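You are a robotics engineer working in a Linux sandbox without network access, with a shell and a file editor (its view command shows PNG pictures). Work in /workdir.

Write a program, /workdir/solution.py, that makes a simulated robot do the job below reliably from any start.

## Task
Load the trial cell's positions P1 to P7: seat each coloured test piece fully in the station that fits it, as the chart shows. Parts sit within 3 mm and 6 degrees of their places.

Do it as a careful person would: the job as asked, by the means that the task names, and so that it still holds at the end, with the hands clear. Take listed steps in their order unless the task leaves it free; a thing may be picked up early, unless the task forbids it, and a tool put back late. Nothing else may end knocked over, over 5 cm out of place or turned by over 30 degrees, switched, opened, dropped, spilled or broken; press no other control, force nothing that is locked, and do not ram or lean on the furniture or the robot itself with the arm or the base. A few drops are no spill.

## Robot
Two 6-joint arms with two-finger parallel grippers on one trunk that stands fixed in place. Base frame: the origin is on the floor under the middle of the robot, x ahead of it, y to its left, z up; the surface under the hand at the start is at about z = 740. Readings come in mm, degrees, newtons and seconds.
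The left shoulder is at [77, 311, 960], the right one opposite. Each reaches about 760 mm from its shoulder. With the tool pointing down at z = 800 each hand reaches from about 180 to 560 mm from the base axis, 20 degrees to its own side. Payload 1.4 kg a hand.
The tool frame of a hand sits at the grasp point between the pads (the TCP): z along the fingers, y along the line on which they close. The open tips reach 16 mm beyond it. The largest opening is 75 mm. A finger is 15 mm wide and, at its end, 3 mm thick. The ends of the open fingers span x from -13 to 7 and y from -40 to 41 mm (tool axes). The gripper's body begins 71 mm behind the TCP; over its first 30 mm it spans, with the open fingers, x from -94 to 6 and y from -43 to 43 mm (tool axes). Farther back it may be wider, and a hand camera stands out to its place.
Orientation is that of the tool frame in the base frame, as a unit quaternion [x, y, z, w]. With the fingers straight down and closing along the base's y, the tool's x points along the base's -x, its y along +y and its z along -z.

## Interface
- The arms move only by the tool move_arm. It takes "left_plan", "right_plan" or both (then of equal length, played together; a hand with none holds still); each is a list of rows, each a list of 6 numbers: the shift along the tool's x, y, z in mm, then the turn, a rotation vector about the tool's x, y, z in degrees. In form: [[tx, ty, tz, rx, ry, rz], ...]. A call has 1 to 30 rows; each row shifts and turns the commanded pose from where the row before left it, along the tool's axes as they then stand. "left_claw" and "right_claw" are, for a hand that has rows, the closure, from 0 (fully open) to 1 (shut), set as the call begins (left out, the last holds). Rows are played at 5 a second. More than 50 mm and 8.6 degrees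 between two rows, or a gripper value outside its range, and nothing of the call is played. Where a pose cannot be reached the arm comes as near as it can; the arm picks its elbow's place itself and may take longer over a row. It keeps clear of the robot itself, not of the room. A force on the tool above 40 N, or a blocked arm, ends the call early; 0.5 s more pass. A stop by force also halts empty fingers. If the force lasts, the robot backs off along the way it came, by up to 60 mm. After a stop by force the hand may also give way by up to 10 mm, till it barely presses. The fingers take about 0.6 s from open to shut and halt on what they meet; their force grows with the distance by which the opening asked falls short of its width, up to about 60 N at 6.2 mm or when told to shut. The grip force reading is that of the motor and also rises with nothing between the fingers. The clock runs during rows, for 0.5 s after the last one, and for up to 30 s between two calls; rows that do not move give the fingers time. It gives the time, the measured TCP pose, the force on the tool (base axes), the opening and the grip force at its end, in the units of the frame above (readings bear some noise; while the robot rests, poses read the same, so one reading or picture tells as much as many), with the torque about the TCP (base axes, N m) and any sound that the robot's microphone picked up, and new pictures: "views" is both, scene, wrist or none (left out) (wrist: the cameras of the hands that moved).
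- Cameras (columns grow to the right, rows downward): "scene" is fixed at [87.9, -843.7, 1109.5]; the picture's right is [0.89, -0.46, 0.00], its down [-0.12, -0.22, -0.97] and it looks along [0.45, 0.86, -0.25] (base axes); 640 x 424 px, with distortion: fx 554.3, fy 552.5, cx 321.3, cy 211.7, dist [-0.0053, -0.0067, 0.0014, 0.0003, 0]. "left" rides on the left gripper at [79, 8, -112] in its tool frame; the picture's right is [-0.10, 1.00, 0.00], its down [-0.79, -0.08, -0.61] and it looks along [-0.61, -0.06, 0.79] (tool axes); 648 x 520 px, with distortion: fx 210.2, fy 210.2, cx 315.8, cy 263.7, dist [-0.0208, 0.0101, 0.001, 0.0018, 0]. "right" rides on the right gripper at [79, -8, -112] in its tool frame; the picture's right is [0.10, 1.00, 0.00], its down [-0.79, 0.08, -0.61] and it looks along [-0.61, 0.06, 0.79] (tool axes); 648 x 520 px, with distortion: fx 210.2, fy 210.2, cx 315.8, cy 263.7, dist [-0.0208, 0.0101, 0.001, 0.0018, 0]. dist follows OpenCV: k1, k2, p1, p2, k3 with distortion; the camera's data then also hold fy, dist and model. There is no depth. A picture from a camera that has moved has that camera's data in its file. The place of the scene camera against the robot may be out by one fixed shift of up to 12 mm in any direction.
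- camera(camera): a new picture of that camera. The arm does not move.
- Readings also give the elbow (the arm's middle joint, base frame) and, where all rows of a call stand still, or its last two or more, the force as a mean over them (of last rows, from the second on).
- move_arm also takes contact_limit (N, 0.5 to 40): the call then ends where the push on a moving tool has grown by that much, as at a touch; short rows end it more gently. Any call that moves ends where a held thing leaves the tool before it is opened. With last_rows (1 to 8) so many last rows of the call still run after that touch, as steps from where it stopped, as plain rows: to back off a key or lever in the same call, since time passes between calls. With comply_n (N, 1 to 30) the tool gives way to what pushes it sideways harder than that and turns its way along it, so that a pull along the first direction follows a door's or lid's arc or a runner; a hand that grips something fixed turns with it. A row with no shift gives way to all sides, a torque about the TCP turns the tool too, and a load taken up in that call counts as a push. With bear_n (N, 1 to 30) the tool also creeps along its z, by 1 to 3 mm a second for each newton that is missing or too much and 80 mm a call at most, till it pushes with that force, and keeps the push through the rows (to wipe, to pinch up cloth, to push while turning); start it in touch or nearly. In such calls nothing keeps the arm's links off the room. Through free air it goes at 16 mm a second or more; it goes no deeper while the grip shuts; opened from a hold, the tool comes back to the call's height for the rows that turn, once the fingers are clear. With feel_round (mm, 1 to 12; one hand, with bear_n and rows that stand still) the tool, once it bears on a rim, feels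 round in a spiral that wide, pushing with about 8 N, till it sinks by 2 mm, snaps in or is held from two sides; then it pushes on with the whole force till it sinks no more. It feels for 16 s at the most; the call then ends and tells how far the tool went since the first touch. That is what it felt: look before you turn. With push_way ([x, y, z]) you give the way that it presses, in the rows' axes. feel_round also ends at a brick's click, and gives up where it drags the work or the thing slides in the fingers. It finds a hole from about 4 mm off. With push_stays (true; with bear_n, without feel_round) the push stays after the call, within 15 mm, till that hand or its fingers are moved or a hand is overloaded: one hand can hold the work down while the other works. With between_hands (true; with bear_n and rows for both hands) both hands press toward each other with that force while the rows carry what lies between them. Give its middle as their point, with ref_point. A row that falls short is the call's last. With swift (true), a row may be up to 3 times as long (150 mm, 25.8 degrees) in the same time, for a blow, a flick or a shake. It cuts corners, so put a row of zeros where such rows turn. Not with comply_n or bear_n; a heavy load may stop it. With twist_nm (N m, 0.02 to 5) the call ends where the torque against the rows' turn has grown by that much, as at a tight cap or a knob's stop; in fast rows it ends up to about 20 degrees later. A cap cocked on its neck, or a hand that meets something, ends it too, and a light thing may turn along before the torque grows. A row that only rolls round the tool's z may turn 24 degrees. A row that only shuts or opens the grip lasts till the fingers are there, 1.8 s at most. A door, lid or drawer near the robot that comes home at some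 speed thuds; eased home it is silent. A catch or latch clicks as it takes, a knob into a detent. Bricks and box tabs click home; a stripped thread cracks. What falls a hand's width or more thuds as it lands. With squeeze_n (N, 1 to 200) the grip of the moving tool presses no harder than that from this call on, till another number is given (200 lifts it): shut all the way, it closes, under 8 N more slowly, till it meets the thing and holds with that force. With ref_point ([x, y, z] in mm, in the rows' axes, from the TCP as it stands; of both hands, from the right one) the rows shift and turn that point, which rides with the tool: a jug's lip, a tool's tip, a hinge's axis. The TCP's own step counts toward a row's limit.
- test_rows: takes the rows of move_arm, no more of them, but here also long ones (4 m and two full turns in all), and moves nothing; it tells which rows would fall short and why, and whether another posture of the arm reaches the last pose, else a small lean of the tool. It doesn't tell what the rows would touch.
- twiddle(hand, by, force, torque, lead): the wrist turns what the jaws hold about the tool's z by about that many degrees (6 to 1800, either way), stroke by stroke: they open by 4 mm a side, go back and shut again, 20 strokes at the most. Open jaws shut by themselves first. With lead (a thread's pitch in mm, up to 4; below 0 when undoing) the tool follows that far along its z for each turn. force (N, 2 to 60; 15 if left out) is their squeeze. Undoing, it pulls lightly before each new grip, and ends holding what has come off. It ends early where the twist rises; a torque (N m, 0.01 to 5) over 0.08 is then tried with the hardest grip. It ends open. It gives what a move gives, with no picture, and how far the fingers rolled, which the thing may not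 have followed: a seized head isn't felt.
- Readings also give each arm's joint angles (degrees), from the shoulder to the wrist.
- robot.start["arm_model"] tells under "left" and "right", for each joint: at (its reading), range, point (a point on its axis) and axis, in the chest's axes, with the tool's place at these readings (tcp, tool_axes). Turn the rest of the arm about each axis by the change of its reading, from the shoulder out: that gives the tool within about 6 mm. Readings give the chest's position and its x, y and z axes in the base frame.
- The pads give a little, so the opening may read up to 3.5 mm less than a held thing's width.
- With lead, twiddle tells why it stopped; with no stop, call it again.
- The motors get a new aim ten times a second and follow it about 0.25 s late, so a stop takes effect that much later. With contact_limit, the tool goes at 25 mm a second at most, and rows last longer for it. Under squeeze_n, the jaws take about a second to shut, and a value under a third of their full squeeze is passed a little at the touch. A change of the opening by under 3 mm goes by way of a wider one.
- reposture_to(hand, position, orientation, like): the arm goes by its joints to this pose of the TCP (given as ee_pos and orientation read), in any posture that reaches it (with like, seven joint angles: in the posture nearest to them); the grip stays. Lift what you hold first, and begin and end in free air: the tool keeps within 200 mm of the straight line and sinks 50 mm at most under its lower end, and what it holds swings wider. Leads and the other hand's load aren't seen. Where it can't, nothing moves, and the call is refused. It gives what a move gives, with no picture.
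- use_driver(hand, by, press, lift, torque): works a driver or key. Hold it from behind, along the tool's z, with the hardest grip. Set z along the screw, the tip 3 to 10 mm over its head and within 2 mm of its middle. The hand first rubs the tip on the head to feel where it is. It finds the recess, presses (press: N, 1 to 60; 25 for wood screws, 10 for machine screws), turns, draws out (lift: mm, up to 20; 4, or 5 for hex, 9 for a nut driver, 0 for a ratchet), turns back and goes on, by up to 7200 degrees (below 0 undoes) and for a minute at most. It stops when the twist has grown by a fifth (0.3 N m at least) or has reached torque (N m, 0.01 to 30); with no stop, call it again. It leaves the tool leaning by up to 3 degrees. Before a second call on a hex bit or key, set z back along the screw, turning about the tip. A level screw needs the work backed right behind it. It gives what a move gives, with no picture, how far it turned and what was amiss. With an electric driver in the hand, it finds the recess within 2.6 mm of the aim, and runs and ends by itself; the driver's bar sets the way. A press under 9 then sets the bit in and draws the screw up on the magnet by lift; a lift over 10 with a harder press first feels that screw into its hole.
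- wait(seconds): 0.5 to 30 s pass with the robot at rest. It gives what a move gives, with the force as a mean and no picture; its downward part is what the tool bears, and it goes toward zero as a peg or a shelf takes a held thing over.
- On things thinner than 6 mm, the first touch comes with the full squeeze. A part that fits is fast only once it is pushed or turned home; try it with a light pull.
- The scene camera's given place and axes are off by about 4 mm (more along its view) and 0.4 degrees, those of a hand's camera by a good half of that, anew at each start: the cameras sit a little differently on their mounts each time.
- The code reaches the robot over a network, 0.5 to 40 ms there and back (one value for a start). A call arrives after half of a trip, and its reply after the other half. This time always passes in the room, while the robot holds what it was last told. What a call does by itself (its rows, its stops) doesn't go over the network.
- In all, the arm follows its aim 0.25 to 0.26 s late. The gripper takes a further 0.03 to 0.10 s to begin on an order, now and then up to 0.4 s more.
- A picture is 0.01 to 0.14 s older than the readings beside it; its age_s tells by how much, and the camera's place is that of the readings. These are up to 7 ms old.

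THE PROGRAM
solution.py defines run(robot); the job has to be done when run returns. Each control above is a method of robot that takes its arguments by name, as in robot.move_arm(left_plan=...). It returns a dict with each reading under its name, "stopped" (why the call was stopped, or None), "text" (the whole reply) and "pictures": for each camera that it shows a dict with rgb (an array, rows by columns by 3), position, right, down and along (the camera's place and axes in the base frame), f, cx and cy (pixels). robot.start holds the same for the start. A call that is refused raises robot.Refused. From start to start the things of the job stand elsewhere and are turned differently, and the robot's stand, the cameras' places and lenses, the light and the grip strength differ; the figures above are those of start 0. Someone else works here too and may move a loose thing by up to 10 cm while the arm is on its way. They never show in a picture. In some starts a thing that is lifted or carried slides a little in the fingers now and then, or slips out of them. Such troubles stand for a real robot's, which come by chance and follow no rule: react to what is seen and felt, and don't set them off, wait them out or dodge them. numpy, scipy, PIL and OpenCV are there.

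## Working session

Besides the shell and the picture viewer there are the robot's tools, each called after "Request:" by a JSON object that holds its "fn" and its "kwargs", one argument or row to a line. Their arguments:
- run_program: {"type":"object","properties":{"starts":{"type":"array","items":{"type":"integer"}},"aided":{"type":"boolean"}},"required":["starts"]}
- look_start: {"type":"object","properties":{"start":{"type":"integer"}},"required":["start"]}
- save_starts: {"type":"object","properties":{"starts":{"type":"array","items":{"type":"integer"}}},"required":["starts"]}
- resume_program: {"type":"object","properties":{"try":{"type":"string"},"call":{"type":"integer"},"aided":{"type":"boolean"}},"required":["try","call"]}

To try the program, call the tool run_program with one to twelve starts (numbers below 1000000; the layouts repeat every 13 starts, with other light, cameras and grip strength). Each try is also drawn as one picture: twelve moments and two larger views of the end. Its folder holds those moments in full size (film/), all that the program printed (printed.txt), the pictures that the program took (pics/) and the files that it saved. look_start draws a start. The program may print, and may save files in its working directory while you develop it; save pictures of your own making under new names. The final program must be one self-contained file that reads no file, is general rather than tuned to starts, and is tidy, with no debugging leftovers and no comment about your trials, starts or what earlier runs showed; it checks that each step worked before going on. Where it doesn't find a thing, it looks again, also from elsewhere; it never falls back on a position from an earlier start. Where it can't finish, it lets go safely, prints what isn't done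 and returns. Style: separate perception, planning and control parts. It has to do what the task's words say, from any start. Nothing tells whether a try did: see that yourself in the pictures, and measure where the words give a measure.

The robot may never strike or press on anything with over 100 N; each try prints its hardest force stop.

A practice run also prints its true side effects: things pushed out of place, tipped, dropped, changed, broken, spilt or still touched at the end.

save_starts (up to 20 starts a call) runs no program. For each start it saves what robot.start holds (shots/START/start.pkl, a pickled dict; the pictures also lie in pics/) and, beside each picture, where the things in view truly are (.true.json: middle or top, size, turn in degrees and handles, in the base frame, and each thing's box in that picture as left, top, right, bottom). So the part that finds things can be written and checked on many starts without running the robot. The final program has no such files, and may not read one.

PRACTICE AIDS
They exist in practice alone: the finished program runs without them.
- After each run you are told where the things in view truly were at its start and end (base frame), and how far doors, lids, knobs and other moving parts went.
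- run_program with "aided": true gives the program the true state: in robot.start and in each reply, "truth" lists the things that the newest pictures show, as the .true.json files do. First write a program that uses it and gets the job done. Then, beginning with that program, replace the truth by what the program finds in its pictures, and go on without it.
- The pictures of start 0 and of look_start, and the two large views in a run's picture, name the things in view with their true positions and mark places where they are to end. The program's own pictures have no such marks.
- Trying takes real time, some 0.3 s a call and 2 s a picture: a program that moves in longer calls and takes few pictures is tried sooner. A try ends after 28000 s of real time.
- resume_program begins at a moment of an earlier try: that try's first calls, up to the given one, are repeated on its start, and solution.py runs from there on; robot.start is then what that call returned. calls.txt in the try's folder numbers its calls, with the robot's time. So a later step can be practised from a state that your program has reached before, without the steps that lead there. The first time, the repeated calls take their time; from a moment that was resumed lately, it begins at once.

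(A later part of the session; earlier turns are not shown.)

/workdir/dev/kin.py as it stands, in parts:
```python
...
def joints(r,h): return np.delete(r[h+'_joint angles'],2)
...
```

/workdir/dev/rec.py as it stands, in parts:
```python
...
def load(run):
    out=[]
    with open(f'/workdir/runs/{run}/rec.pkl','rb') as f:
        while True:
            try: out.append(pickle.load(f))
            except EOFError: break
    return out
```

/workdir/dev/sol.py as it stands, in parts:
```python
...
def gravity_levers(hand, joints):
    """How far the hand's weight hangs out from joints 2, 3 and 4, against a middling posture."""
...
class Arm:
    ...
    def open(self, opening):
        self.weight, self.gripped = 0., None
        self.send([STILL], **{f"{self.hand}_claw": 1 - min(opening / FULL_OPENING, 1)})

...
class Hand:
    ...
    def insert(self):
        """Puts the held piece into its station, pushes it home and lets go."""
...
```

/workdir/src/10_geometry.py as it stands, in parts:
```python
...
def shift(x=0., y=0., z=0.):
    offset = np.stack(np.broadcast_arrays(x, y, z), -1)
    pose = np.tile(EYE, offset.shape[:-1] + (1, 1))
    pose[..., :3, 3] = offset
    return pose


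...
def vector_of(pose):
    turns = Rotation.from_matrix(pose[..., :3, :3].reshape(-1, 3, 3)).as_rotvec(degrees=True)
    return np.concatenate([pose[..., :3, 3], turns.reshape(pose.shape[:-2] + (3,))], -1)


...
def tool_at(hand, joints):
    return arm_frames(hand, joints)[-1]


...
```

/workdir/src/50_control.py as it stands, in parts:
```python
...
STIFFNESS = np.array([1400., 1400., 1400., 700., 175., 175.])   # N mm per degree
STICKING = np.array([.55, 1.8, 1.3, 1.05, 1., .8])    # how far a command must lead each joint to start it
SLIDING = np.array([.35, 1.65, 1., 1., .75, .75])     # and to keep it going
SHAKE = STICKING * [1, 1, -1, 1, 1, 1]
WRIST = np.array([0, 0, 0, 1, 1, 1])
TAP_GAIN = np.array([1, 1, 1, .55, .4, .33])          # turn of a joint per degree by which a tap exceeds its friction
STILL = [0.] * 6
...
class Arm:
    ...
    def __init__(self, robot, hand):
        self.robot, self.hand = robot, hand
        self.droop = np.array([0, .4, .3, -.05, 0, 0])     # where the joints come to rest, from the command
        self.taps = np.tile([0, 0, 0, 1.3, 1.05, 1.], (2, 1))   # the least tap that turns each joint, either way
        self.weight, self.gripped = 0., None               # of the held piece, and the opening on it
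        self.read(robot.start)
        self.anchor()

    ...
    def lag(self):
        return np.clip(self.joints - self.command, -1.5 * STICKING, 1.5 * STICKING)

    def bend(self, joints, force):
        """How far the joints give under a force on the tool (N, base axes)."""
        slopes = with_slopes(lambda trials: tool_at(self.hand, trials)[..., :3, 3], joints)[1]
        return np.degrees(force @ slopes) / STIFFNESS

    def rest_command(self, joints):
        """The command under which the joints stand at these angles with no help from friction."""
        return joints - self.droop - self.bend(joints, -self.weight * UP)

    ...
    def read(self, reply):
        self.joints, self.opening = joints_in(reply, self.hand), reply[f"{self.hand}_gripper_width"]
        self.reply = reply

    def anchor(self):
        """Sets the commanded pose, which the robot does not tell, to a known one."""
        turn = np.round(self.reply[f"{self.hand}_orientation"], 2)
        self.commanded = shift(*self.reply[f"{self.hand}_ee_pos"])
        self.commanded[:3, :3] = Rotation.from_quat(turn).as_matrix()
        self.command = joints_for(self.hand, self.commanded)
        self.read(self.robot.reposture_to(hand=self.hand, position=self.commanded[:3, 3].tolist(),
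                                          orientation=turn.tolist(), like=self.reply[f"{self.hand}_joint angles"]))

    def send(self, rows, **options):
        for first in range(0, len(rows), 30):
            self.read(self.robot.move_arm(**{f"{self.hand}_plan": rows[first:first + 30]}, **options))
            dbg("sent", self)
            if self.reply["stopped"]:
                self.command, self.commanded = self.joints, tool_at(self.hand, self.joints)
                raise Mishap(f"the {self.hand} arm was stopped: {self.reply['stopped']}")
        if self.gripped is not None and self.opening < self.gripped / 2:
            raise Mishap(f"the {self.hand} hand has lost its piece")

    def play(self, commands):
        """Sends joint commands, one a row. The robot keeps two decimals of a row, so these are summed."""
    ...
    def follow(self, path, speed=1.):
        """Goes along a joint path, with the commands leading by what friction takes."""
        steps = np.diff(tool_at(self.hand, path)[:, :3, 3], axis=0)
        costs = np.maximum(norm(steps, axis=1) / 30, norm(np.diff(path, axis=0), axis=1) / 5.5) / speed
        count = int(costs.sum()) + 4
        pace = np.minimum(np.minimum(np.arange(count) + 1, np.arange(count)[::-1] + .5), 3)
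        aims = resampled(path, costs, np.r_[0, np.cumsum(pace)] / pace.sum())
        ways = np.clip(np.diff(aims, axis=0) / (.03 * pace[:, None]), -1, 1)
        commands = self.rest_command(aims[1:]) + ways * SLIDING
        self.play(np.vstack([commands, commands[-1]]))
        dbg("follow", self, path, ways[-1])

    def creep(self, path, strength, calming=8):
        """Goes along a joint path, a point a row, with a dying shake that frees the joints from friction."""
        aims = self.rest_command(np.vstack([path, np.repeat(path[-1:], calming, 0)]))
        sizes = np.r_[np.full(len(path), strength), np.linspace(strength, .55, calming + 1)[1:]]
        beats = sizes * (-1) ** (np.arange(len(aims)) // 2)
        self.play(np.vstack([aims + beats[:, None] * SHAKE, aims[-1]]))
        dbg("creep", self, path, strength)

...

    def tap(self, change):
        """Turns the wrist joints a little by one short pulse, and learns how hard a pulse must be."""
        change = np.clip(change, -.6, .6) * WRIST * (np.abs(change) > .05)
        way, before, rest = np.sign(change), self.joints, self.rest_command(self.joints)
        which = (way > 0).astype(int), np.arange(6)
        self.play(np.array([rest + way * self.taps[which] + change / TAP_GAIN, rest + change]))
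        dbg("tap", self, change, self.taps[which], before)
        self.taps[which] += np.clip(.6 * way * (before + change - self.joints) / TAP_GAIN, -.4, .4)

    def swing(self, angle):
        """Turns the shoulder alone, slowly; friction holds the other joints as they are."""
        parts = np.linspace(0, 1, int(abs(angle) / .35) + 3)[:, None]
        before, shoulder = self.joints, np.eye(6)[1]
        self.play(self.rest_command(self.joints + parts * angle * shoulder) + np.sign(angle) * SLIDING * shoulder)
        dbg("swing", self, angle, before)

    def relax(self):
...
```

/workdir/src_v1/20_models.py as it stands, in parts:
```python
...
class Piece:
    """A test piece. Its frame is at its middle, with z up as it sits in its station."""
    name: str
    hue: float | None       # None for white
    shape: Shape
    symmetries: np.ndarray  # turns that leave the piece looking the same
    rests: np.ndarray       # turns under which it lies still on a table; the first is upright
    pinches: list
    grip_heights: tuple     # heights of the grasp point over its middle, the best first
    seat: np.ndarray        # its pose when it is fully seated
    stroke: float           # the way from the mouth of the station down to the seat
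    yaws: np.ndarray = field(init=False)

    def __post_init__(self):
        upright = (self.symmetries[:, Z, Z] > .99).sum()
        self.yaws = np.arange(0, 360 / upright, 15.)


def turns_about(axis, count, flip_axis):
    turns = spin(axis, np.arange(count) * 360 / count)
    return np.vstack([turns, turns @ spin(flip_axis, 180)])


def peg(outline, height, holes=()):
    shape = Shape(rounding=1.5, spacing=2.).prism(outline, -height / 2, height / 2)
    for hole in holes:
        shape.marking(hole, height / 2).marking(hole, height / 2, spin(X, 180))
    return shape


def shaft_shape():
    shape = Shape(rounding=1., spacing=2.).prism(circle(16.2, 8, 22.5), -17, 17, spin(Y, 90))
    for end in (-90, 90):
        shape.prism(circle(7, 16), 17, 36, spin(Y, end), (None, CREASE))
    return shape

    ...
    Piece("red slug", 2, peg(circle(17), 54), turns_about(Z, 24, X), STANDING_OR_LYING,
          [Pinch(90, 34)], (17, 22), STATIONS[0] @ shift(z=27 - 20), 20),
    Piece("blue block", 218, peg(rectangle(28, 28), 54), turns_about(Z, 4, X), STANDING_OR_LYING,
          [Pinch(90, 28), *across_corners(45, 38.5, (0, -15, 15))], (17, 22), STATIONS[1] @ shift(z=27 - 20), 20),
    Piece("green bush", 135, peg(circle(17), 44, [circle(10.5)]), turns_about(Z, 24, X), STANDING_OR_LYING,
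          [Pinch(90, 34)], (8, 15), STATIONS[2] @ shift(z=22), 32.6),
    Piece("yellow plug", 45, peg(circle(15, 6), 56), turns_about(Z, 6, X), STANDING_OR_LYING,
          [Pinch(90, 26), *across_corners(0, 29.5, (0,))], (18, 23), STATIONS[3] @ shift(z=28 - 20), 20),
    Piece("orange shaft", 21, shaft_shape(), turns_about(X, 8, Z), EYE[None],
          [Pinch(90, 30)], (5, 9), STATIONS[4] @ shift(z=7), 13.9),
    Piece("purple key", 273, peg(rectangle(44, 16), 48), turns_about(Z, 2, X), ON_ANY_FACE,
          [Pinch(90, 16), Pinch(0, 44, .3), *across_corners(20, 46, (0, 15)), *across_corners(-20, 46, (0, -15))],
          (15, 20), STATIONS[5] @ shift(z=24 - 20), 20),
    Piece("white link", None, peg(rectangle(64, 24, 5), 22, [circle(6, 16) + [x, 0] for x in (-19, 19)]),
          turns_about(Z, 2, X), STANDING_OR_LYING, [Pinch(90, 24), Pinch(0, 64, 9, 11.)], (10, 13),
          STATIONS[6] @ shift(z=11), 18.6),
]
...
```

```bash
cd /workdir; cat src/55_hand.py src/60_job.py; cat dev/hooks.py dev/rec.py dev/sh.py dev/build.py
```

```text
class Hand:
    """An arm that works in the cell's frame, guided by its camera."""

    def __init__(self, arm, observer, planner):
        self.name, self.arm, self.observer, self.planner = arm.hand, arm, observer, planner
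        self.calibration = observer.calibration
        self.trim = np.zeros(6)     # what the last picture showed the calibration to be off by, here
        self.piece = self.held = None
        self.jaws = FULL_OPENING    # the opening with which the piece was taken

    @property
    def tool(self):
        return self.calibration.tool(self.name, self.arm.joints + self.trim, self.arm.lag)

    def look(self, touching=False):
        view = self.observer.hand_view(self.name, self.arm.picture(), self.piece, self.held, not touching)
        seen = joints_for(self.name, self.calibration.cell @ view.pose @ inv(self.observer.mounts[self.name]))
        self.trim = np.nan_to_num(seen - self.arm.joints - self.calibration.joint_error(self.name, self.arm.joints, self.arm.lag))
        return view

    # ---- moves

    def line_to(self, tool, step):
        path = self.planner.line(self.name, self.tool, tool, step) - self.trim
        if joint_room(path).min() < -1e-3:
            raise Mishap(f"the {self.name} hand cannot reach its aim")
        return path

    def travel_to_joints(self, joints, margin=TRAVEL_CLEARANCE):
        self.trim = np.zeros(6)
        if np.abs(joints - self.arm.joints).max() > 2:
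            self.arm.follow(self.planner.route(self.name, self.arm.joints, joints, self.arm.opening, self.piece,
                                               self.held, margin))

    def travel(self, tool, margin=TRAVEL_CLEARANCE):
        self.travel_to_joints(self.calibration.readings_for(self.name, tool), margin)

    def park(self):
        self.travel_to_joints(PARKED)

    def stride(self, tool):
        """Goes straight to a pose, to a few millimetres."""
        self.arm.follow(self.line_to(tool, 8.), .5)

    def settle(self, tool):
        """Goes straight to a pose in free air, to about a millimetre."""
        if norm(tool[:3, 3] - self.tool[:3, 3]) > 12:
            self.stride(tool)
        self.arm.settle(self.line_to(tool, 100.)[-1])

    def creep(self, tool, step=2., strength=1.05):
        """Goes slowly and straight to a pose, giving way to what it meets."""
        self.arm.creep(self.line_to(tool, step)[1:], strength)

    def withdraw(self, distance, upward=UP):
        """Draws the hand straight up, as far as the arm allows."""
        tool = self.tool
        path = self.planner.line(self.name, tool, moved(tool, distance * way_out(tool, upward))) - self.trim
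        path = path[:1 + np.cumprod(joint_room(path[1:]) > 0).sum()]
        if len(path) > 1:
            self.arm.follow(path, .5)

    # ---- picking

    def sight(self, piece, reference):
        """Looks at the piece that the hand is about to take; its pose, turned like the reference."""
        view = self.look()
        sighting = self.observer.spot(view, piece)
        if sighting is None:
            raise Mishap(f"the {piece.name} is no longer where it was")
        self.observer.note(piece, sighting)
        return nearest_equivalent(piece, sighting.pose, reference)

    def pick(self, piece, plan):
        """Comes down on a piece from the hover over it, takes it and lifts it."""
        pose = self.observer.places[piece]
        relative, upward = inv(pose) @ plan.tool, way_out(plan.tool, UP)
        leeway = np.array([3., min(4., plan.pinch.room / 4), 2.5])
        top = carry(pose, piece.shape.corners)[:, Z].max()
        for height, tries in ((top - plan.tool[Z, 3] + FINGER_TIP + 8, 3), (0, 4)):
            for attempt in range(tries):
                aim = moved(pose @ relative, height * upward)
                if height:
                    self.settle(aim)
                else:
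                    self.creep(aim, 3.)
                previous, pose = pose, self.sight(piece, pose)
                if norm(pose[:3, 3] - previous[:3, 3]) > 12:
                    raise Mishap(f"the {piece.name} has moved")
                miss = vector_of(inv(moved(pose @ relative, height * upward)) @ self.tool)
                dbg("pick", piece, height, miss)
                if (np.abs(miss[:3]) < leeway * [1 + height / 20, 1, 1 + height / 20]).all() and norm(miss[3:]) < 4:
                    break
        before = inv(self.tool) @ pose
        self.arm.grip()
        dbg("gripped", self, piece, plan, before)
        if not .6 * plan.pinch.width < self.arm.opening < plan.pinch.width + 6:
            raise Mishap(f"the jaws did not close on the {piece.name}")
        self.piece, self.jaws, self.arm.gripped = piece, plan.pinch.opening, self.arm.opening
        self.held = squared_up(piece, before, plan.pinch)
        self.observer.forget(piece)
        self.withdraw(HOVER)
        self.feel_hold(self.look(), [moved(before, [0, -before[Y, 3], 0])])

    def feel_hold(self, view, guesses=()):
        """Measures how the piece sits in the jaws."""
        held = self.observer.held_pose(view, self.name, self.piece, [self.held, *guesses])
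        if held is not None:
            self.held = held
        return held is not None

    # ---- placing

    def miss(self, goal):
        """Shift and turn of the held piece from a goal, in the goal's axes, at the piece's lower end."""
        foot = shift(z=self.piece.shape.corners[:, Z].min() * np.sign((goal[:3, Z] @ UP)))
        return vector_of(inv(goal @ foot) @ self.tool @ self.held @ foot)

    def line_up(self, goal, tolerance):
        """Brings the held piece to a pose in free air."""
        for attempt in range(6):
            self.settle(goal @ inv(self.held))
            self.feel_hold(self.look())
            miss = self.miss(goal)
            dbg("line_up", self, miss)
            slack = tolerance * (1 + attempt / 4)
            if norm(miss[:2]) < slack and norm(miss[3:]) < slack and abs(miss[Z]) < 4:
                return

    def come_over(self, goal, height, upward):
        """Carries the piece over its goal; returns the like pose that suits the way it is held."""
        for _ in range(3):
            pose = self.planner.plan_placing(self.name, self.piece, self.held, self.jaws, goal)
            if pose is None:
                raise Mishap(f"the {self.piece.name} cannot be placed as it is held")
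            planned = self.held
            self.travel(moved(pose, height * upward) @ inv(planned))
            self.feel_hold(self.look())
            slide = vector_of(inv(planned) @ self.held)
            if norm(slide[:3]) < 4 and norm(slide[3:]) < 5:
                break
        return pose

    def let_go(self, upward):
        piece, pose = self.piece, self.tool @ self.held
        self.arm.relax()
        self.arm.open(self.jaws)
        self.piece = self.held = None
        self.observer.places[piece] = pose
        self.creep(moved(self.tool, 15 * way_out(self.tool, upward)), 4.)
        self.withdraw(35, upward)

    def put_down(self, goal):
        """Stands the held piece on the table."""
        pose = self.come_over(goal, HOVER, UP)
        self.line_up(moved(pose, 10 * UP), 2.5)
        self.creep(moved(pose, -4 * UP) @ inv(self.held))
        self.let_go(UP)

    def insert(self):
        """Puts the held piece into its station, pushes it home and lets go."""
        piece, axis = self.piece, self.piece.seat[:3, Z]
        seat = self.come_over(None, piece.stroke + 30, axis)

        def over_seat(height):
            return moved(seat, height * axis)

        def height_now():
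            self.feel_hold(self.look(touching=True))
            dbg("inside", self, self.miss(seat))
            return ((self.tool @ self.held)[:3, 3] - seat[:3, 3]) @ axis

        for _ in range(6):
            self.line_up(over_seat(piece.stroke + MOUTH_GAP), .8)
            self.creep(over_seat(piece.stroke - 10) @ inv(self.held), 1.5)
            if height_now() < piece.stroke - 4:
                break
            self.creep(over_seat(piece.stroke + MOUTH_GAP) @ inv(self.held), 4.)
        else:
            raise Mishap(f"the {piece.name} does not go into its station")
        for push in (6, 12, 20):
            self.creep(over_seat(-push) @ inv(self.held), 2.)
            if height_now() < 1.5:
                break
        self.let_go(axis)


# ============================================================================================= job

SEATED = 1.8    # height over its seat up to which a piece counts as home


class Job:
    def __init__(self, robot):
        self.robot = robot
        arms = {hand: Arm(robot, hand) for hand in SIDES}
        self.observer = Observer(robot.start, arms)
        self.places = self.observer.places
        self.planner = Planner(self.observer.calibration, self.places)
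        self.hands = {hand: Hand(arm, self.observer, self.planner) for hand, arm in arms.items()}
        self.seated = []

    @property
    def loose(self):
        return [piece for piece in PIECES if piece not in self.seated]

    def use(self, name):
        """Hands the work to one arm; the other one goes out of its way."""
        self.hands[other_hand(name)].park()
        return self.hands[name]

    def scene_view(self):
        return self.observer.scene_view(self.robot.camera(camera="scene")["pictures"]["scene"])

    def look_at(self, name, target, distance, turn=0., lean=20.):
        """A view of a point from one hand, or None if the arm cannot get one."""
        tool = self.planner.viewpoint(name, target, distance, turn, lean)
        if tool is None:
            return None
        hand = self.use(name)
        hand.travel(tool, 50.)
        return hand.look()

    def survey(self):
        """Finds the cell, calibrates each arm on it and notes where the pieces stand."""
        pictures = self.robot.start["pictures"]
        self.observer.guess_cell([self.observer.view(name, picture) for name, picture in pictures.items()])
        for name in SIDES:
            self.observer.hand_view(name, pictures[name])
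        for name, side in SIDES.items():
            for target, turn, lean in (((110, 0, 0), 0, 35), ((-40, 150 * side, 0), 50 * side, 10),
                                       ((30, 330 * side, 0), -40 * side, 25)):
                view = self.look_at(name, target, 220, turn, lean)
                if view and self.observer.knows(name):
                    self.observer.take_note(view, PIECES, anywhere=True)
        self.planner.hands = [name for name in SIDES if self.observer.knows(name)]
        dbg("surveyed", self)

    def search(self, piece):
        """Looks for a piece whose place is not known."""
        targets = [(x, y, 0) for y in (0, 250, -250, 480, -480) for x in (30, -180)]
        self.observer.take_note(self.scene_view(), [piece], anywhere=True)
        for target in targets:
            for name in self.planner.hands:
                if piece in self.places:
                    return True
                view = self.look_at(name, target, 200)
                if view:
                    self.observer.take_note(view, [piece], anywhere=True)
        return piece in self.places

    def approach(self, piece):
        """Brings a hand over a piece, wherever that has got to meanwhile; returns the plan for it."""
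        plan = self.planner.plan_transfer(piece)
        for _ in range(6):
            if plan is None:
                raise Mishap(f"no grip reaches the {piece.name}")
            dbg("plan", self, piece, plan)
            hand, planned = self.use(plan.hand), self.places[piece]
            hand.travel(moved(plan.tool, HOVER * way_out(plan.tool, UP)))
            hand.arm.open(plan.pinch.opening)
            view = hand.look()
            self.observer.take_note(view, [other for other in self.loose if other is not piece and other in self.places])
            sighting = self.observer.spot(view, piece)
            if sighting is None:
                self.observer.forget(piece)
                raise Mishap(f"the {piece.name} is not where it was")
            self.observer.note(piece, sighting)
            change = sighting.pose @ inv(nearest_equivalent(piece, planned, sighting.pose))
            adapted = change @ plan.tool
            if norm(adapted[:3, 3] - plan.tool[:3, 3]) < 10 and norm(vector_of(change)[3:]) < 8:
                plan.tool = adapted
                if self.planner.still_good(plan, piece):
                    return plan
            plan = self.planner.plan_transfer(piece)
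        raise Mishap(f"the {piece.name} does not stay put")

    def transfer(self, piece):
        plan = self.approach(piece)
        hand = self.hands[plan.hand]
        hand.pick(piece, plan)
        if plan.goal is None:
            hand.insert()
            pose = self.observer.station_pose(hand.look(), piece)
            if pose is not None:
                self.places[piece] = pose
                self.seated.append(piece)
        else:
            hand.put_down(plan.goal)
            self.observer.take_note(hand.look(), [piece])

    def recover(self):
        for hand in self.hands.values():
            if hand.piece is not None:
                piece = hand.piece
                hand.piece = hand.held = None
                self.observer.forget(piece)
                hand.arm.open(hand.jaws)
                hand.withdraw(HOVER)

    def load(self, piece):
        for _ in range(5):
            if piece in self.seated:
                return
            try:
                if piece not in self.places and not self.search(piece):
                    return
                self.transfer(piece)
            except Mishap as mishap:
                print(mishap)
                self.recover()

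    def run(self):
        self.survey()
        for piece in PIECES:
            self.load(piece)
        for hand in self.hands.values():
            hand.park()


def run(robot):
    dbg("start", robot)
    Job(robot).run()
import os,pickle,time,atexit,traceback
cv2.setNumThreads(1)
np.set_printoptions(precision=1,suppress=True,linewidth=170)
_S=dict(t=0,n=0,log=[],views=0,robot=None)
def _out(*a):
    with open('log.txt','a') as f: print(f"{_S['t']:6.1f}",*a,file=f)
def _rec(*a):
    with open('rec.pkl','ab') as f: pickle.dump((_S['t'],)+a,f)
def _crop(view,piece,pose,tag):
    """pose: piece in cell"""
    uv=view.project(pose[None,:3,3])[0];r=int(np.clip(55*view.focal[0]/max(norm(pose[:3,3]-view.pose[:3,3]),60),25,90))
    k=300/(2*r);M=np.array([[k,0,150-k*uv[0]],[0,k,150-k*uv[1]]])
    im=cv2.warpAffine(view.image,M,(300,300),flags=cv2.INTER_CUBIC).clip(0,255);im=(255*(im/255)**.7).astype(np.uint8)
    for shape,P,col in((CELL,EYE,(0,255,255)),(piece.shape,pose,(0,255,0) if piece.hue!=135 else (255,0,0))):
        pts=shape.edges_seen_from((inv(P)@view.pose)[:3,3])[0];loc=carry(inv(view.pose)@P,pts);ok=view.shows(loc)
        for s in list(view.robot)+([x.placed(inv(view.pose)@pose) for x in piece.shape.solids] if shape is CELL else []): ok&=~s.hides(np.zeros(3),loc)
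        for p in view.pixels(loc[ok])*k+M[:,2]:
            if np.abs(p).max()<400: cv2.circle(im,tuple((p*8).astype(int)),4,col,-1,cv2.LINE_AA,3)
    cv2.putText(im,f"{_S['views']} {tag}",(3,14),0,.45,(255,255,0));os.makedirs('dbg',exist_ok=True)
    _S['n']+=1;cv2.imwrite(f"dbg/{_S['n']:03d}_v{_S['views']}_{tag.split()[0]}_{piece.name.split()[-1]}.jpg",im[...,::-1])
def dbg(kind,*a):
    if kind=='start': _S['robot']=a[0];return
    if _S['robot'] is None: return
    if kind=='sent':
        arm=a[0];_S['t']=arm.reply['t']
        if arm.reply['stopped']: _out('STOP',arm.reply['text'][:400])
    elif kind=='mount': _out('mount',vector_of(a[0].change),round(a[0].quality,2))
    elif kind=='view':
        ob,hand,view,fit,exp,pic=a;_S['views']+=1;arm=ob.arms[hand]
        _out(f"v{_S['views']} {hand[0]} q{fit.quality:.2f} n{fit.count}",vector_of(fit.change),'' if view.registered else 'UNREG')
        _rec('view',_S['views'],hand,{**{k:v for k,v in pic.items() if k!='rgb'},'png':cv2.imencode('.png',pic['rgb'])[1]},ob.whites[hand],exp@inv(fit.change) if view.registered else exp,fit.information,view.registered,ob.mounts[hand],arm.joints,arm.command,arm.opening,{p.name:v for p,v in ob.places.items()},ob.calibration.values)
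    elif kind=='spot':
        view,piece,s=a
        if s is not None and s.grain<1.1: _crop(view,piece,s.pose,f'spot {s.score:.2f}');_out('  spot',piece.name,f'{s.score:.2f}',vector_of(s.pose));_rec('spot',_S['views'],piece.name,s.pose,s.score)
    elif kind=='held':
        ob,view,hand,piece,g,(q,held)=a;P=view.pose@inv(ob.mounts[hand])@held
        _crop(view,piece,P,f'held {q:.2f}');_out(f'  held q{q:.2f} chg',vector_of(held@inv(g[0])));_rec('held',_S['views'],piece.name,held,g[0],q)
    elif kind=='station':
        view,piece,pose,fit=a;_crop(view,piece,pose,f'station {fit.quality:.2f}');_out('  STATION',piece.name,f'q{fit.quality:.2f} n{fit.count}',vector_of(inv(piece.seat)@pose));_rec('station',_S['views'],piece.name,pose,fit.quality)
    elif kind=='follow':
        arm,aim,ways=a;_rec('follow',arm.hand,aim,ways,arm.joints,arm.command,arm.weight,arm.gripped)
    elif kind=='creep':
        arm,path,st=a;_rec('creep',arm.hand,path,st,arm.joints,arm.command,arm.weight,arm.gripped)
    elif kind=='tap':
        arm,ch,tp,bf=a;_rec('tap',arm.hand,ch,tp,bf,arm.joints,arm.command)
    elif kind=='swing':
        arm,an,bf=a;_rec('swing',arm.hand,an,bf,arm.joints,arm.command)
    elif kind=='pick': _out('  pick',a[0].name,f'h{a[1]:.0f}',a[2])
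    elif kind=='gripped':
        hand,piece,plan,before=a;_out('GRIP',piece.name,hand.arm.opening,'want',plan.pinch.width,'at',before[:3,3]);_rec('gripped',piece.name,before,hand.arm.opening)
    elif kind in('line_up','inside'): _out(' ',kind,a[1],'F',a[0].arm.reply[a[0].name+'_wrist_force']);_rec(kind,a[0].piece.name,a[1])
    elif kind=='plan':
        job,piece,plan=a;_out('PLAN',piece.name,plan.hand,f'lean {np.degrees(np.arccos(-plan.tool[2,2])):.0f} w{plan.pinch.width:.0f} c{plan.cost:.1f}',plan.tool[:3,3],'->',None if plan.goal is None else plan.goal[:3,3])
    elif kind=='surveyed':
        j=a[0];c=j.observer.calibration;_out('cell',c.values[:6],'L',c.values[6:15],'R',c.values[21:30])
        for p,s in j.observer.sightings.items(): _out('  ',p.name,(c.cell@s.pose)[:3,3],f'{s.score:.2f} {s.grain:.1f}')
    else: _out(kind,*a)
import pickle,numpy as np
np.set_printoptions(precision=2,suppress=True,linewidth=170)
def load(run):
    out=[]
    with open(f'/workdir/runs/{run}/rec.pkl','rb') as f:
        while True:
            try: out.append(pickle.load(f))
            except EOFError: break
    return out
import sys,glob,cv2,numpy as np
run=sys.argv[1];ims=[]
for k in sys.argv[2:]:
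    for f in sorted(glob.glob(f'/workdir/runs/{run}*/dbg/*_v{k}_*.jpg')): ims.append(cv2.imread(f))
c=4 if len(ims)<=12 else 5
while len(ims)%c: ims.append(ims[0]*0)
cv2.imwrite('/workdir/v/g.png',np.vstack([np.hstack(ims[k:k+c]) for k in range(0,len(ims),c)]))
"""python3 dev/build.py [final] : src/*.py -> solution.py (dev: with hooks) and dev/sol.py"""
import glob,sys,re
src=''.join(open(f).read() for f in sorted(glob.glob('/workdir/src/*.py')))
dev=src+'\n\n'+open('/workdir/dev/hooks.py').read()
open('/workdir/dev/sol.py','w').write(dev)
if 'final' in sys.argv: open('/workdir/solution.py','w').write(''.join(l for l in src.splitlines(True) if not l.strip().startswith('dbg(')))
elif 'dev' in sys.argv: open('/workdir/solution.py','w').write(dev)
```

```bash
cd /workdir; cat > dev/a13.py <<'E'
import sys; sys.path.insert(0,'dev')
from rec import *; import sol; from sol import *
np.set_printoptions(precision=2,suppress=True,linewidth=170)
S=[];W=[];T=[];F=[]
for s in (5,7,9,12):
    R=load(f'013_start{s}')
    for r in R:
        if r[1]=='creep':
            _,_,h,path,st,q,c,w,g=r; S.append((s,h,q,q-c,gravity_levers(h,q)))
        if r[1]=='swing':
            _,_,h,an,bf,q,c=r; W.append((s,h,q,an,q-bf,q-c,gravity_levers(h,q)))
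        if r[1]=='follow':
            _,_,h,path,ways,q,c,w,g=r; F.append((s,h,q,ways,q-c,gravity_levers(h,q),len(path),q-path[-1]))
for s in (5,7,9,12):
  for h in SIDES:
    d=np.array([x[3] for x in S if x[0]==s and x[1]==h]);L=np.array([x[4] for x in S if x[0]==s and x[1]==h])
    A=np.c_[np.ones(len(L)),L[:,0]-1]
    k=np.linalg.lstsq(A,d,rcond=None)[0]
    w=np.array([x[5][1] for x in W if x[0]==s and x[1]==h]);Lw=np.array([x[6] for x in W if x[0]==s and x[1]==h]);Aw=np.c_[np.ones(len(Lw)),Lw[:,0]-1]
    kw=np.linalg.lstsq(Aw,w,rcond=None)[0]
    print(s,h[0],'settle mean',k[0],'slope',k[1],'sd',(d-A@k).std(0),'| swing lag',kw,(w-Aw@kw).std().round(2))
print(np.array([x[4] for x in S]).min(0),np.array([x[4] for x in S]).max(0))
print('swing other joints', np.array([x[4] for x in W]).mean(0),np.array([x[4] for x in W]).std(0))
import matplotlib
E
OPENBLAS_NUM_THREADS=1 python3 dev/a13.py
```

```text
5 l settle mean [ 0.    0.32  0.36  0.15  0.01 -0.01] slope [ 0.24  1.03 -0.44  0.12  0.13  0.2 ] sd [0.1  0.24 0.34 0.24 0.14 0.09] | swing lag [-1.41 -1.03] 0.24
5 r settle mean [ 0.02  0.48  0.07  0.08 -0.01  0.01] slope [ 0.05  0.86 -0.22  0.09  0.03 -0.04] sd [0.12 0.17 0.23 0.16 0.13 0.13] | swing lag [-1.13 -1.29] 0.24
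7 l settle mean [ 0.07  0.44  0.52 -0.15  0.04  0.04] slope [-0.15  0.93  0.57 -0.62 -0.32 -0.14] sd [0.08 0.14 0.28 0.17 0.11 0.09] | swing lag [-1.28 -1.01] 0.11
7 r settle mean [0.11 0.36 0.32 0.19 0.08 0.03] slope [-0.37  1.09 -0.21 -0.11 -0.15 -0.27] sd [0.12 0.17 0.16 0.15 0.08 0.05] | swing lag [-1.28 -1.07] 0.22
9 l settle mean [ 0.09  0.28  0.5  -0.03  0.08  0.08] slope [ 0.08  0.54  0.86 -0.55  0.05  0.11] sd [0.09 0.15 0.25 0.21 0.11 0.09] | swing lag [-1.39 -1.5 ] 0.17
9 r settle mean [ 0.02  0.37  0.32  0.14  0.08 -0.01] slope [-0.13  0.47  0.75 -0.69 -0.07  0.04] sd [0.09 0.29 0.4  0.3  0.12 0.09] | swing lag [-1.29 -1.25] 0.2
12 l settle mean [ 0.01  0.16  0.49 -0.02 -0.02 -0.  ] slope [ 0.04  0.58  0.02 -0.02  0.02  0.05] sd [0.07 0.15 0.2  0.18 0.11 0.06] | swing lag [-1.44 -1.5 ] 0.18
12 r settle mean [-0.09  0.58 -0.16  0.23  0.01 -0.01] slope [-0.21  1.13 -0.67  0.51 -0.31 -0.04] sd [0.07 0.17 0.18 0.16 0.13 0.07] | swing lag [-1.06 -0.85] 0.21
[ 0.6   0.93 -0.16] [1.36 1.32 0.96]
swing other joints [ 0.    2.08 -0.   -0.   -0.    0.01] [0.06 0.87 0.12 0.15 0.05 0.04]Traceback (most recent call last):
  File "/workdir/dev/a13.py", line 24, in <module>
    import matplotlib
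ModuleNotFoundError: No module named 'matplotlib'
```

```bash
cd /workdir; sed -i '/import matplotlib/d' dev/a13.py; cat >> dev/a13.py <<'E'
print('follow lags')
for j in range(6):
    for sg in (1,-1):
        X=[(x[4][j],x[5][0],x[5][1],x[5][2],x[7][j]) for x in F if x[3][j]*sg>.9]
        X=np.array(X)
        if len(X)>5:
            c=1 if j<2 else 2 if j==2 else 3
            A=np.c_[np.ones(len(X)),X[:,c]-(1 if c<3 else .5)];k=np.linalg.lstsq(A,X[:,0],rcond=None)[0]
            print('J',j+1,sg,len(X),k,(X[:,0]-A@k).std().round(2),'miss',X[:,4].mean().round(2),X[:,4].std().round(2))
for n in (10,5):
    E=np.array([tool_at(x[1],x[2])[:3,3]-tool_at(x[1],x[2]-x[7])[:3,3] for x in F if x[6]==n]);print(n,E.mean(0),E.std(0),np.abs(E).max(0))
E
OPENBLAS_NUM_THREADS=1 python3 dev/a13.py | tail -16
```

```text
swing other joints [ 0.    2.08 -0.   -0.   -0.    0.01] [0.06 0.87 0.12 0.15 0.05 0.04]
follow lags
J 1 1 55 [-0.44 -0.11] 0.13 miss -0.11 0.12
J 1 -1 63 [0.48 0.05] 0.18 miss 0.1 0.17
J 2 1 147 [-1.24 -1.34] 0.25 miss 0.06 0.34
J 2 -1 70 [1.65 1.63] 0.28 miss -0.58 0.4
J 3 1 163 [-0.6  -0.98] 0.35 miss -0.03 0.37
J 3 -1 67 [ 1.3  -0.24] 0.62 miss -0.01 0.58
J 4 1 71 [-1.04 -0.2 ] 0.37 miss -0.07 0.41
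J 4 -1 161 [0.81 0.45] 0.29 miss -0.22 0.33
J 5 1 65 [-0.81 -0.13] 0.23 miss -0.09 0.23
J 5 -1 68 [0.84 0.25] 0.19 miss 0.07 0.2
J 6 1 59 [-0.77  0.06] 0.16 miss -0.03 0.15
J 6 -1 58 [0.81 0.13] 0.15 miss 0.03 0.16
10 [0.46 0.05 2.63] [1.29 1.25 2.76] [4.61 3.59 9.77]
5 [ 1.17 -0.06  0.1 ] [0.93 1.1  2.37] [3.48 3.91 6.69]
```

```bash
cd /workdir; ls shots/5/pics; python3 -c "
import json
d=json.load(open('shots/5/pics/000_scene.true.json'))
for x in (d if isinstance(d,list) else d.get('things',d)): print(x)
"; cat runs/010_start5/printed.txt | head -30; cat runs/010_start4/printed.txt | head; grep -n "GRIP\|STATION\|PLAN" runs/010_start5/log.txt
```

```text
000_left.json
000_left.png
000_left.true.json
000_right.json
000_right.png
000_right.true.json
000_scene.json
000_scene.png
000_scene.true.json
{'name': 'round slug', 'centre': [652.0, 311.0, 767.0], 'size': [34.0, 34.0, 54.0], 'yaw': -98.0, 'tilt': 0, 'foot_top_z': [740.0, 794.0], 'box': [212, 294, 231, 318]}
{'name': 'square block', 'centre': [520.0, -314.0, 767.0], 'size': [28.0, 28.0, 54.0], 'yaw': -32.0, 'tilt': 0, 'foot_top_z': [740.0, 794.0], 'box': [327, 140, 339, 159]}
{'name': 'hollow bush', 'centre': [426.0, -277.0, 762.0], 'size': [34.0, 34.0, 44.0], 'yaw': -148.0, 'tilt': 0, 'foot_top_z': [740.0, 784.0], 'box': [354, 153, 365, 170]}
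{'name': 'hexagon plug', 'centre': [481.0, 404.0, 768.0], 'size': [30.0, 26.0, 56.0], 'yaw': 7.0, 'tilt': 0, 'foot_top_z': [740.0, 796.0], 'box': [274, 351, 289, 374]}
{'name': 'short shaft', 'centre': [458.0, 327.0, 755.0], 'size': [72.0, 30.0, 30.0], 'yaw': 96.0, 'tilt': 0, 'foot_top_z': [740.0, 770.0], 'box': [294, 317, 310, 350]}
{'name': 'flat key', 'centre': [547.0, 436.0, 764.0], 'size': [44.0, 16.0, 48.0], 'yaw': 105.0, 'tilt': 0, 'foot_top_z': [740.0, 788.0], 'box': [240, 356, 253, 387]}
{'name': 'two-hole link', 'centre': [507.0, -455.0, 751.0], 'size': [64.0, 24.0, 22.0], 'yaw': -72.0, 'tilt': 0, 'foot_top_z': [740.0, 762.0], 'box': [340, 122, 348, 138]}
the blue block is no longer where it was
the orange shaft is no longer where it was
the orange shaft is no longer where it was
the orange shaft does not go into its station
the orange shaft is not where it was
no grip reaches the orange shaft
the purple key does not go into its station
the white link is no longer where it was
the white link is no longer where it was
the white link is no longer where it was
the white link is no longer where it was
the white link is no longer where it was
the green bush is no longer where it was
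the green bush is not where it was
the green bush is no longer where it was
the green bush is no longer where it was
the green bush is no longer where it was
the orange shaft is no longer where it was
the orange shaft is no longer where it was
the orange shaft is no longer where it was
the orange shaft is no longer where it was
the orange shaft is no longer where it was
19:  46.5 PLAN red slug left lean 35 w34 c1.3 [138. 311.  35.] -> None
28:  69.2 GRIP red slug 32.6 want 34 at [13.5  0.9 19.7]
82: 147.9   STATION red slug q0.87 n101 [ 0.8  0.1  2.   0.  -0.9  0.2]
83: 147.9 PLAN blue block right lean 55 w28 c3.3 [   7.1 -313.7   34.7] -> None
94: 173.2 PLAN blue block right lean 55 w28 c3.2 [   7.4 -314.8   36. ] -> None
104: 188.5 GRIP blue block 27.5 want 28 at [18.   1.  14.6]
140: 250.8   STATION blue block q0.74 n93 [-0.1  0.1  2.3 -0.1 -1.3  0.3]
141: 250.8 PLAN green bush right lean 25 w34 c0.8 [ -73.2 -265.3   15.6] -> None
144: 258.0 PLAN green bush right lean 25 w34 c0.6 [ -86.9 -275.8   16.1] -> None
159: 283.1 GRIP green bush 32.9 want 34 at [3.2 0.6 8.1]
189: 334.4   STATION green bush q0.86 n166 [-0.1 -0.3  1.5  1.  -0.4  0.1]
190: 334.4 PLAN yellow plug left lean 20 w26 c0.7 [-33.  404.2  38. ] -> None
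212: 371.7 GRIP yellow plug 25.1 want 26 at [12.8 -1.4 24.2]
302: 507.9   STATION yellow plug q0.76 n103 [-0.6  0.   0.2  3.3 -1.4 -1. ]
303: 507.9 PLAN orange shaft left lean 35 w30 c3.9 [-54.1 331.3  14.1] -> None
319: 536.6 PLAN orange shaft left lean 35 w30 c3.9 [-53.9 330.2  14.5] -> None
326: 550.1 PLAN orange shaft left lean 35 w30 c3.8 [-54.3 330.1  14.5] -> None
338: 568.5 GRIP orange shaft 28.9 want 30 at [ 5.4 -1.  13.4]
424: 700.0 PLAN orange shaft left lean 32 w30 c17.4 [ -0.9 -60.9  35. ] -> None
426: 705.8 PLAN purple key left lean 60 w44 c4.7 [ 30.7 435.1  31.3] -> None
447: 748.0 GRIP purple key 43.4 want 44 at [16.8  3.4 17.1]
571:1121.7 PLAN white link right lean 5 w24 c1.8 [  -5.8 -451.6   18.1] -> None
575:1134.7 PLAN white link right lean 5 w24 c1.8 [  -4.4 -454.5   17.5] -> None
579:1144.8 PLAN white link right lean 5 w24 c1.8 [  -4.8 -455.4   17.6] -> None
583:1154.9 PLAN white link right lean 5 w24 c1.8 [  -4.2 -453.9   17.3] -> None
587:1164.8 PLAN white link right lean 5 w24 c1.8 [  -4.3 -453.8   17.4] -> None
```

```bash
cd /workdir; python3 - <<'E'
import re
p='src/50_control.py';s=open(p).read()
s=s.replace('''STICKING = np.array([.55, 1.8, 1.3, 1.05, 1., .8])    # how far a command must lead each joint to start it
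SLIDING = np.array([.35, 1.65, 1., 1., .75, .75])     # and to keep it going
SHAKE = STICKING * [1, 1, -1, 1, 1, 1]
WRIST = np.array([0, 0, 0, 1, 1, 1])
''','''FRICTION = np.array([.45, 1.47, .88, .93, .82, .78])  # how far a command must lead each joint to keep it going
SHAKE = np.array([1.22, 1.22, -1.25, 1.13, 1.22, 1.03])   # the lead that starts it, in parts of that
SHOULDER_ONLY, WRIST_ONLY = np.array([0, 1, 0, 0, 0, 0]), np.array([0, 0, 0, 1, 1, 1])
''')
s=s.replace("self.droop = np.array([0, .4, .3, -.05, 0, 0])     #","self.droop = np.array([0, .25, .3, 0, 0, 0])       #")
s=s.replace("return np.clip(self.joints - self.command, -1.5 * STICKING, 1.5 * STICKING)","return np.clip(self.joints - self.command, -2 * FRICTION, 2 * FRICTION)")
s=s.replace('''    def rest_command(self, joints):''','''    def friction(self, joints):
        """The joints' friction, which grows with the load on them."""
        loads = np.insert(np.ones(joints.shape[:-1] + (4,)), [1, 1], gravity_levers(self.hand, joints)[..., :2], axis=-1)
        return FRICTION * np.maximum(loads, .6) + .17 * np.abs(self.bend(joints, self.weight * UP))

    def rest_command(self, joints):''')
s=s.replace("commands = self.rest_command(aims[1:]) + ways * SLIDING","commands = self.rest_command(aims[1:]) + ways * self.friction(aims[1:])")
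a=s.index("    def creep(");b=s.index("    def tap(")
s=s[:a]+'''    def shake(self, joints, strengths, force=0 * UP):
        """Stays at these joint angles, or presses from them, with a shake that frees the joints from friction."""
        beats = np.r_[strengths * (-1) ** (np.arange(len(strengths)) // 2), 0]
        self.play(self.rest_command(joints) + self.bend(joints, force) + beats[:, None] * SHAKE * self.friction(joints))
        dbg("shake", self, joints, strengths, force)

    def settle(self, joints):
        """Comes to rest at these joint angles, in free air."""
        self.shake(joints, np.linspace(1.25, .55, 12))
        self.droop += .25 * np.clip(self.joints - joints, -.6, .6)

'''+s[b:]
s=s.replace("* WRIST *","* WRIST_ONLY *")
s=s.replace('''        parts = np.linspace(0, 1, int(abs(angle) / .35) + 3)[:, None]
        before, shoulder = self.joints, np.eye(6)[1]
        self.play(self.rest_command(self.joints + parts * angle * shoulder) + np.sign(angle) * SLIDING * shoulder)
        dbg("swing", self, angle, before)
''','''        aims = self.joints + np.linspace(0, angle, int(abs(angle) / .35) + 3)[:, None] * SHOULDER_ONLY
        self.play(self.rest_command(aims) + np.sign(angle) * self.friction(aims) * SHOULDER_ONLY)
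        dbg("swing", self, angle, aims[0])
''')
s=s.replace('''        self.commanded = shift(*self.reply[f"{self.hand}_ee_pos"])
''','''        self.commanded, self.anchored = shift(*self.reply[f"{self.hand}_ee_pos"]), True
''')
s=s.replace('''                self.command, self.commanded = self.joints, tool_at(self.hand, self.joints)
''','''                self.command, self.commanded, self.anchored = self.joints, tool_at(self.hand, self.joints), False
''')
open(p,'w').write(s)

p='src/20_models.py';s=open(p).read()
s=s.replace('''    stroke: float           # the way from the mouth of the station down to the seat
''','''    stroke: float           # the way from the mouth of the station down to the seat
    weight: float           # N
''')
s=s.replace("STATIONS[0] @ shift(z=27 - 20), 20)","STATIONS[0] @ shift(z=27 - 18), 18, 3.7)")
s=s.replace("STATIONS[1] @ shift(z=27 - 20), 20)","STATIONS[1] @ shift(z=27 - 18), 18, 3.2)")
s=s.replace("STATIONS[2] @ shift(z=22), 32.6)","STATIONS[2] @ shift(z=23), 31.6, 1.9)")
s=s.replace("STATIONS[3] @ shift(z=28 - 20), 20)","STATIONS[3] @ shift(z=28 - 18), 18, 2.5)")
s=s.replace("STATIONS[4] @ shift(z=7), 13.9)","STATIONS[4] @ shift(z=7), 21.9, 2.8)")
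s=s.replace("STATIONS[5] @ shift(z=24 - 20), 20)","STATIONS[5] @ shift(z=24 - 16), 16, 2.6)")
s=s.replace("STATIONS[6] @ shift(z=11), 18.6)","STATIONS[6] @ shift(z=11), 18.6, 2.1)")
s=s.replace('''        self.yaws = np.arange(0, 360 / upright, 15.)
''','''        self.yaws = np.arange(0, 360 / upright, 15.)

    @property
    def axis(self):
        """The direction in which it comes out of its station."""
        return self.seat[:3, Z]

    def off_seat(self, pose):
        """Shift and turn of the piece from its seat, in the station's axes."""
        return vector_of(inv(self.seat) @ self.like(pose, self.seat))

    def in_station(self, pose):
        off = self.off_seat(pose)
        return norm(off[:2]) < 5 and -5 < off[Z] < self.stroke and norm(off[3:5]) < 12

    def like(self, pose, reference):
        """Of the poses in which the piece looks the same, the one turned least from the reference."""
        poses = pose @ self.symmetries
        return poses[np.einsum("nij,ij->n", poses[:, :3, :3], reference[:3, :3]).argmax()]
''')
open(p,'w').write(s)
E
python3 - <<'E'
import numpy as np
print(np.insert(np.ones((2,4)),[1,1],np.array([[2.,3],[4,5]]),axis=-1), np.insert(np.ones((4,)),[1,1],np.array([2.,3]),axis=-1))
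E
cat runs/010_start5/calls.txt | head -5; ls runs/010_start5 runs/010_start4; sed -n 1,60p runs/010_start5/log.txt
```

```text
[[1. 2. 3. 1. 1. 1.]
 [1. 4. 5. 1. 1. 1.]] [1. 2. 3. 1. 1. 1.]
1 5.6 s move_arm
2 10.6 s move_arm
3 10.6 s camera
4 16.5 s move_arm
5 16.6 s camera
runs/010_start4:
calls.txt
dbg
film
film.png
log.txt
pics
printed.txt
rec.pkl
solution.py

runs/010_start5:
calls.txt
dbg
film
film.png
log.txt
pics
printed.txt
rec.pkl
solution.py
   0.0 mount [ 0.5 -1.5  0.8  0.   0.1  0.2] 0.95
   0.0 mount [-0.9 -1.  -2.5  0.1 -0.3 -0.4] 0.86
   0.0 v1 l q0.83 n1963 [-17.5   5.3  -4.4   4.9  -0.6  -1.1] 
   0.0 v2 r q0.73 n1122 [ 17.1 -27.7  -8.   -2.7  -0.5   4. ] 
  10.6 v3 l q0.40 n2264 [13.5  3.1  6.2  0.3 -1.   0.6] UNREG
  16.5 v4 l q0.86 n2320 [-1.1  6.2 10.8  0.3  0.1  0. ] 
  23.5 v5 l q0.85 n2014 [-0.1 -0.4  1.1  0.1 -0.1 -0.2] 
  33.6 v6 r q0.80 n2188 [ 0.6 -5.6  3.4 -0.2  0.2 -0.1] 
  39.0 v7 r q0.77 n2335 [-0.5 -0.8 -0.5 -0.1  0.2  0.3] 
  46.5 v8 r q0.67 n1579 [-3.6 -2.7 -3.6  0.4 -0.2 -1. ] 
  46.5 cell [511.2 -29.9 752.4   0.    0.1  -3.5] L [ 3.1 -0.2 -0.9 -3.2 -1.8 -0.9  0.8 -0.4  0.6] R [-3.2 -0.7  0.9  3.4  1.  -2.5  0.5 -0.2  1. ]
  46.5    red slug [669.8 272.  766.4] 0.95 1.9
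  46.5    blue block [ 499.8 -342.4  766.7] 0.93 1.5
  46.5    green bush [ 423.4 -289.   761. ] 0.83 2.1
  46.5    yellow plug [505.  375.7 768.2] 0.95 2.2
  46.5    white link [ 478.4 -482.6  752.7] 0.91 1.4
  46.5    orange shaft [477.7 299.7 754.7] 0.85 1.5
  46.5    purple key [572.3 403.1 764. ] 0.92 1.5
  46.5 PLAN red slug left lean 35 w34 c1.3 [138. 311.  35.] -> None
  57.4 v9 l q0.79 n416 [-0.7 -0.8  4.3  0.2 -0.3 -0.2] 
  57.4   spot red slug 0.96 [140.8 311.4  13.6   0.   -0.3   0.3]
  62.9 v10 l q0.78 n369 [ 0.2 -0.6  1.5  0.1 -0.2 -0.3] 
  62.9   spot red slug 0.92 [141.  311.5  13.9   0.1  -0.1  -0.3]
  62.9   pick red slug h30 [-3.  -0.2 -2.1 -0.4 -0.6 -0.4]
  67.8 v11 l q0.72 n237 [-0.1 -1.6  0.3 -0.2 -0.3 -0.4] 
  67.8   spot red slug 0.87 [141.1 311.3  14.9   0.2  -0.1  -2.1]
  67.8   pick red slug h0 [-2.9 -1.  -1.6 -1.3 -0.  -1.5]
  69.2 GRIP red slug 32.6 want 34 at [13.5  0.9 19.7]
  71.6 v12 l q0.61 n435 [-0.1 -0.2  3.8 -0.1 -0.1 -0.1] 
  71.6   held q0.89 chg [-0.9 -0.   0.3  1.1  1.9  1.6]
  77.5 v13 l q0.88 n1895 [-1.1  0.1 -1.6  0.2 -0.  -0. ] 
  77.5   held q0.83 chg [ 0.4 -0.4 -0.5 -0.3 -0.3  0.3]
  82.6 v14 l q0.85 n1764 [-0.6 -0.3 -1.3  0.2  0.1 -0.2] 
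  82.6   held q0.84 chg [ 0.1  0.  -0.3  0.   0.1  0. ]
  82.6   line_up [-4.3 -1.1 -5.4  0.   1.  -0.2] F [-0.5, 0.0, -1.4]
  85.9 v15 l q0.85 n1762 [-0.5  0.2 -0.2  0.2  0.1 -0.1] 
  85.9   held q0.82 chg [-0.1  0.   0.1 -0.1 -0.   0.1]
  85.9   line_up [-3.  -1.5 -6.4 -0.1  0.9 -0.2] F [1.0, -0.8, -2.0]
  89.2 v16 l q0.85 n1779 [-0.3 -0.  -0.2  0.1  0.1 -0.2] 
  89.2   held q0.81 chg [ 0.4 -0.1 -0.4  0.  -0.3 -0. ]
  89.2   line_up [-1.5  2.8 -3.3  0.1  0.2  0.4] F [0.0, 0.0, -2.4]
  92.6 v17 l q0.86 n1788 [-1.   0.  -0.5  0.2  0.  -0.2] 
  92.6   held q0.84 chg [-0.1 -0.1  0.3 -0.1 -0.2  0.1]
  92.6   line_up [-0.4  2.1 -1.9  0.  -0.1  0.1] F [-0.1, 0.4, -1.7]
  95.9 v18 l q0.85 n1791 [ 0.  -0.   0.   0.1  0.1 -0.1] 
  95.9   held q0.85 chg [-0.1  0.1  0.1  0.   0.2 -0. ]
  95.9   line_up [-1.7  0.  -1.8 -0.   0.6 -0.1] F [0.2, -1.0, -1.4]
  99.3 v19 l q0.86 n1796 [-0.2 -0.  -0.2  0.   0.1 -0.1] 
  99.3   held q0.86 chg [-0.  -0.   0.1  0.  -0.1  0. ]
  99.3   line_up [-1.2  0.3 -1.1 -0.   0.1 -0. ] F [0.7, -0.3, -2.4]
 104.2 v20 l q0.86 n1740 [ 0.3 -0.2  0.2 -0.   0.  -0. ] 
 104.2   held q0.80 chg [ 0.1  0.  -0.3 -0.  -0.2  0. ]
 104.2   inside [ 1.8  0.1 17.3 -0.2 -0.6 -0.1] F [2.4, -0.7, 1.3]
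 110.4 v21 l q0.87 n1803 [ 0.2 -0.  -0.2  0.1  0.2 -0.1] 
 110.4   held q0.85 chg [ 0.  -0.   0.1  0.1  0.  -0. ]
 110.4   line_up [ 0.5  1.3 -0.3  0.  -0.2  0. ] F [-0.1, 0.7, -1.2]
 113.8 v22 l q0.86 n1791 [ 0.3 -0.  -0.1  0.   0.  -0.1] 
 113.8   held q0.83 chg [-0.   0.  -0.   0.   0.1  0. ]
 113.8   line_up [ 0.1  1.2 -1.9 -0.   0.1  0. ] F [1.0, -0.1, -2.2]
 117.1 v23 l q0.87 n1821 [ 0.7 -0.1 -0.2  0.1  0.2 -0.1] 
```

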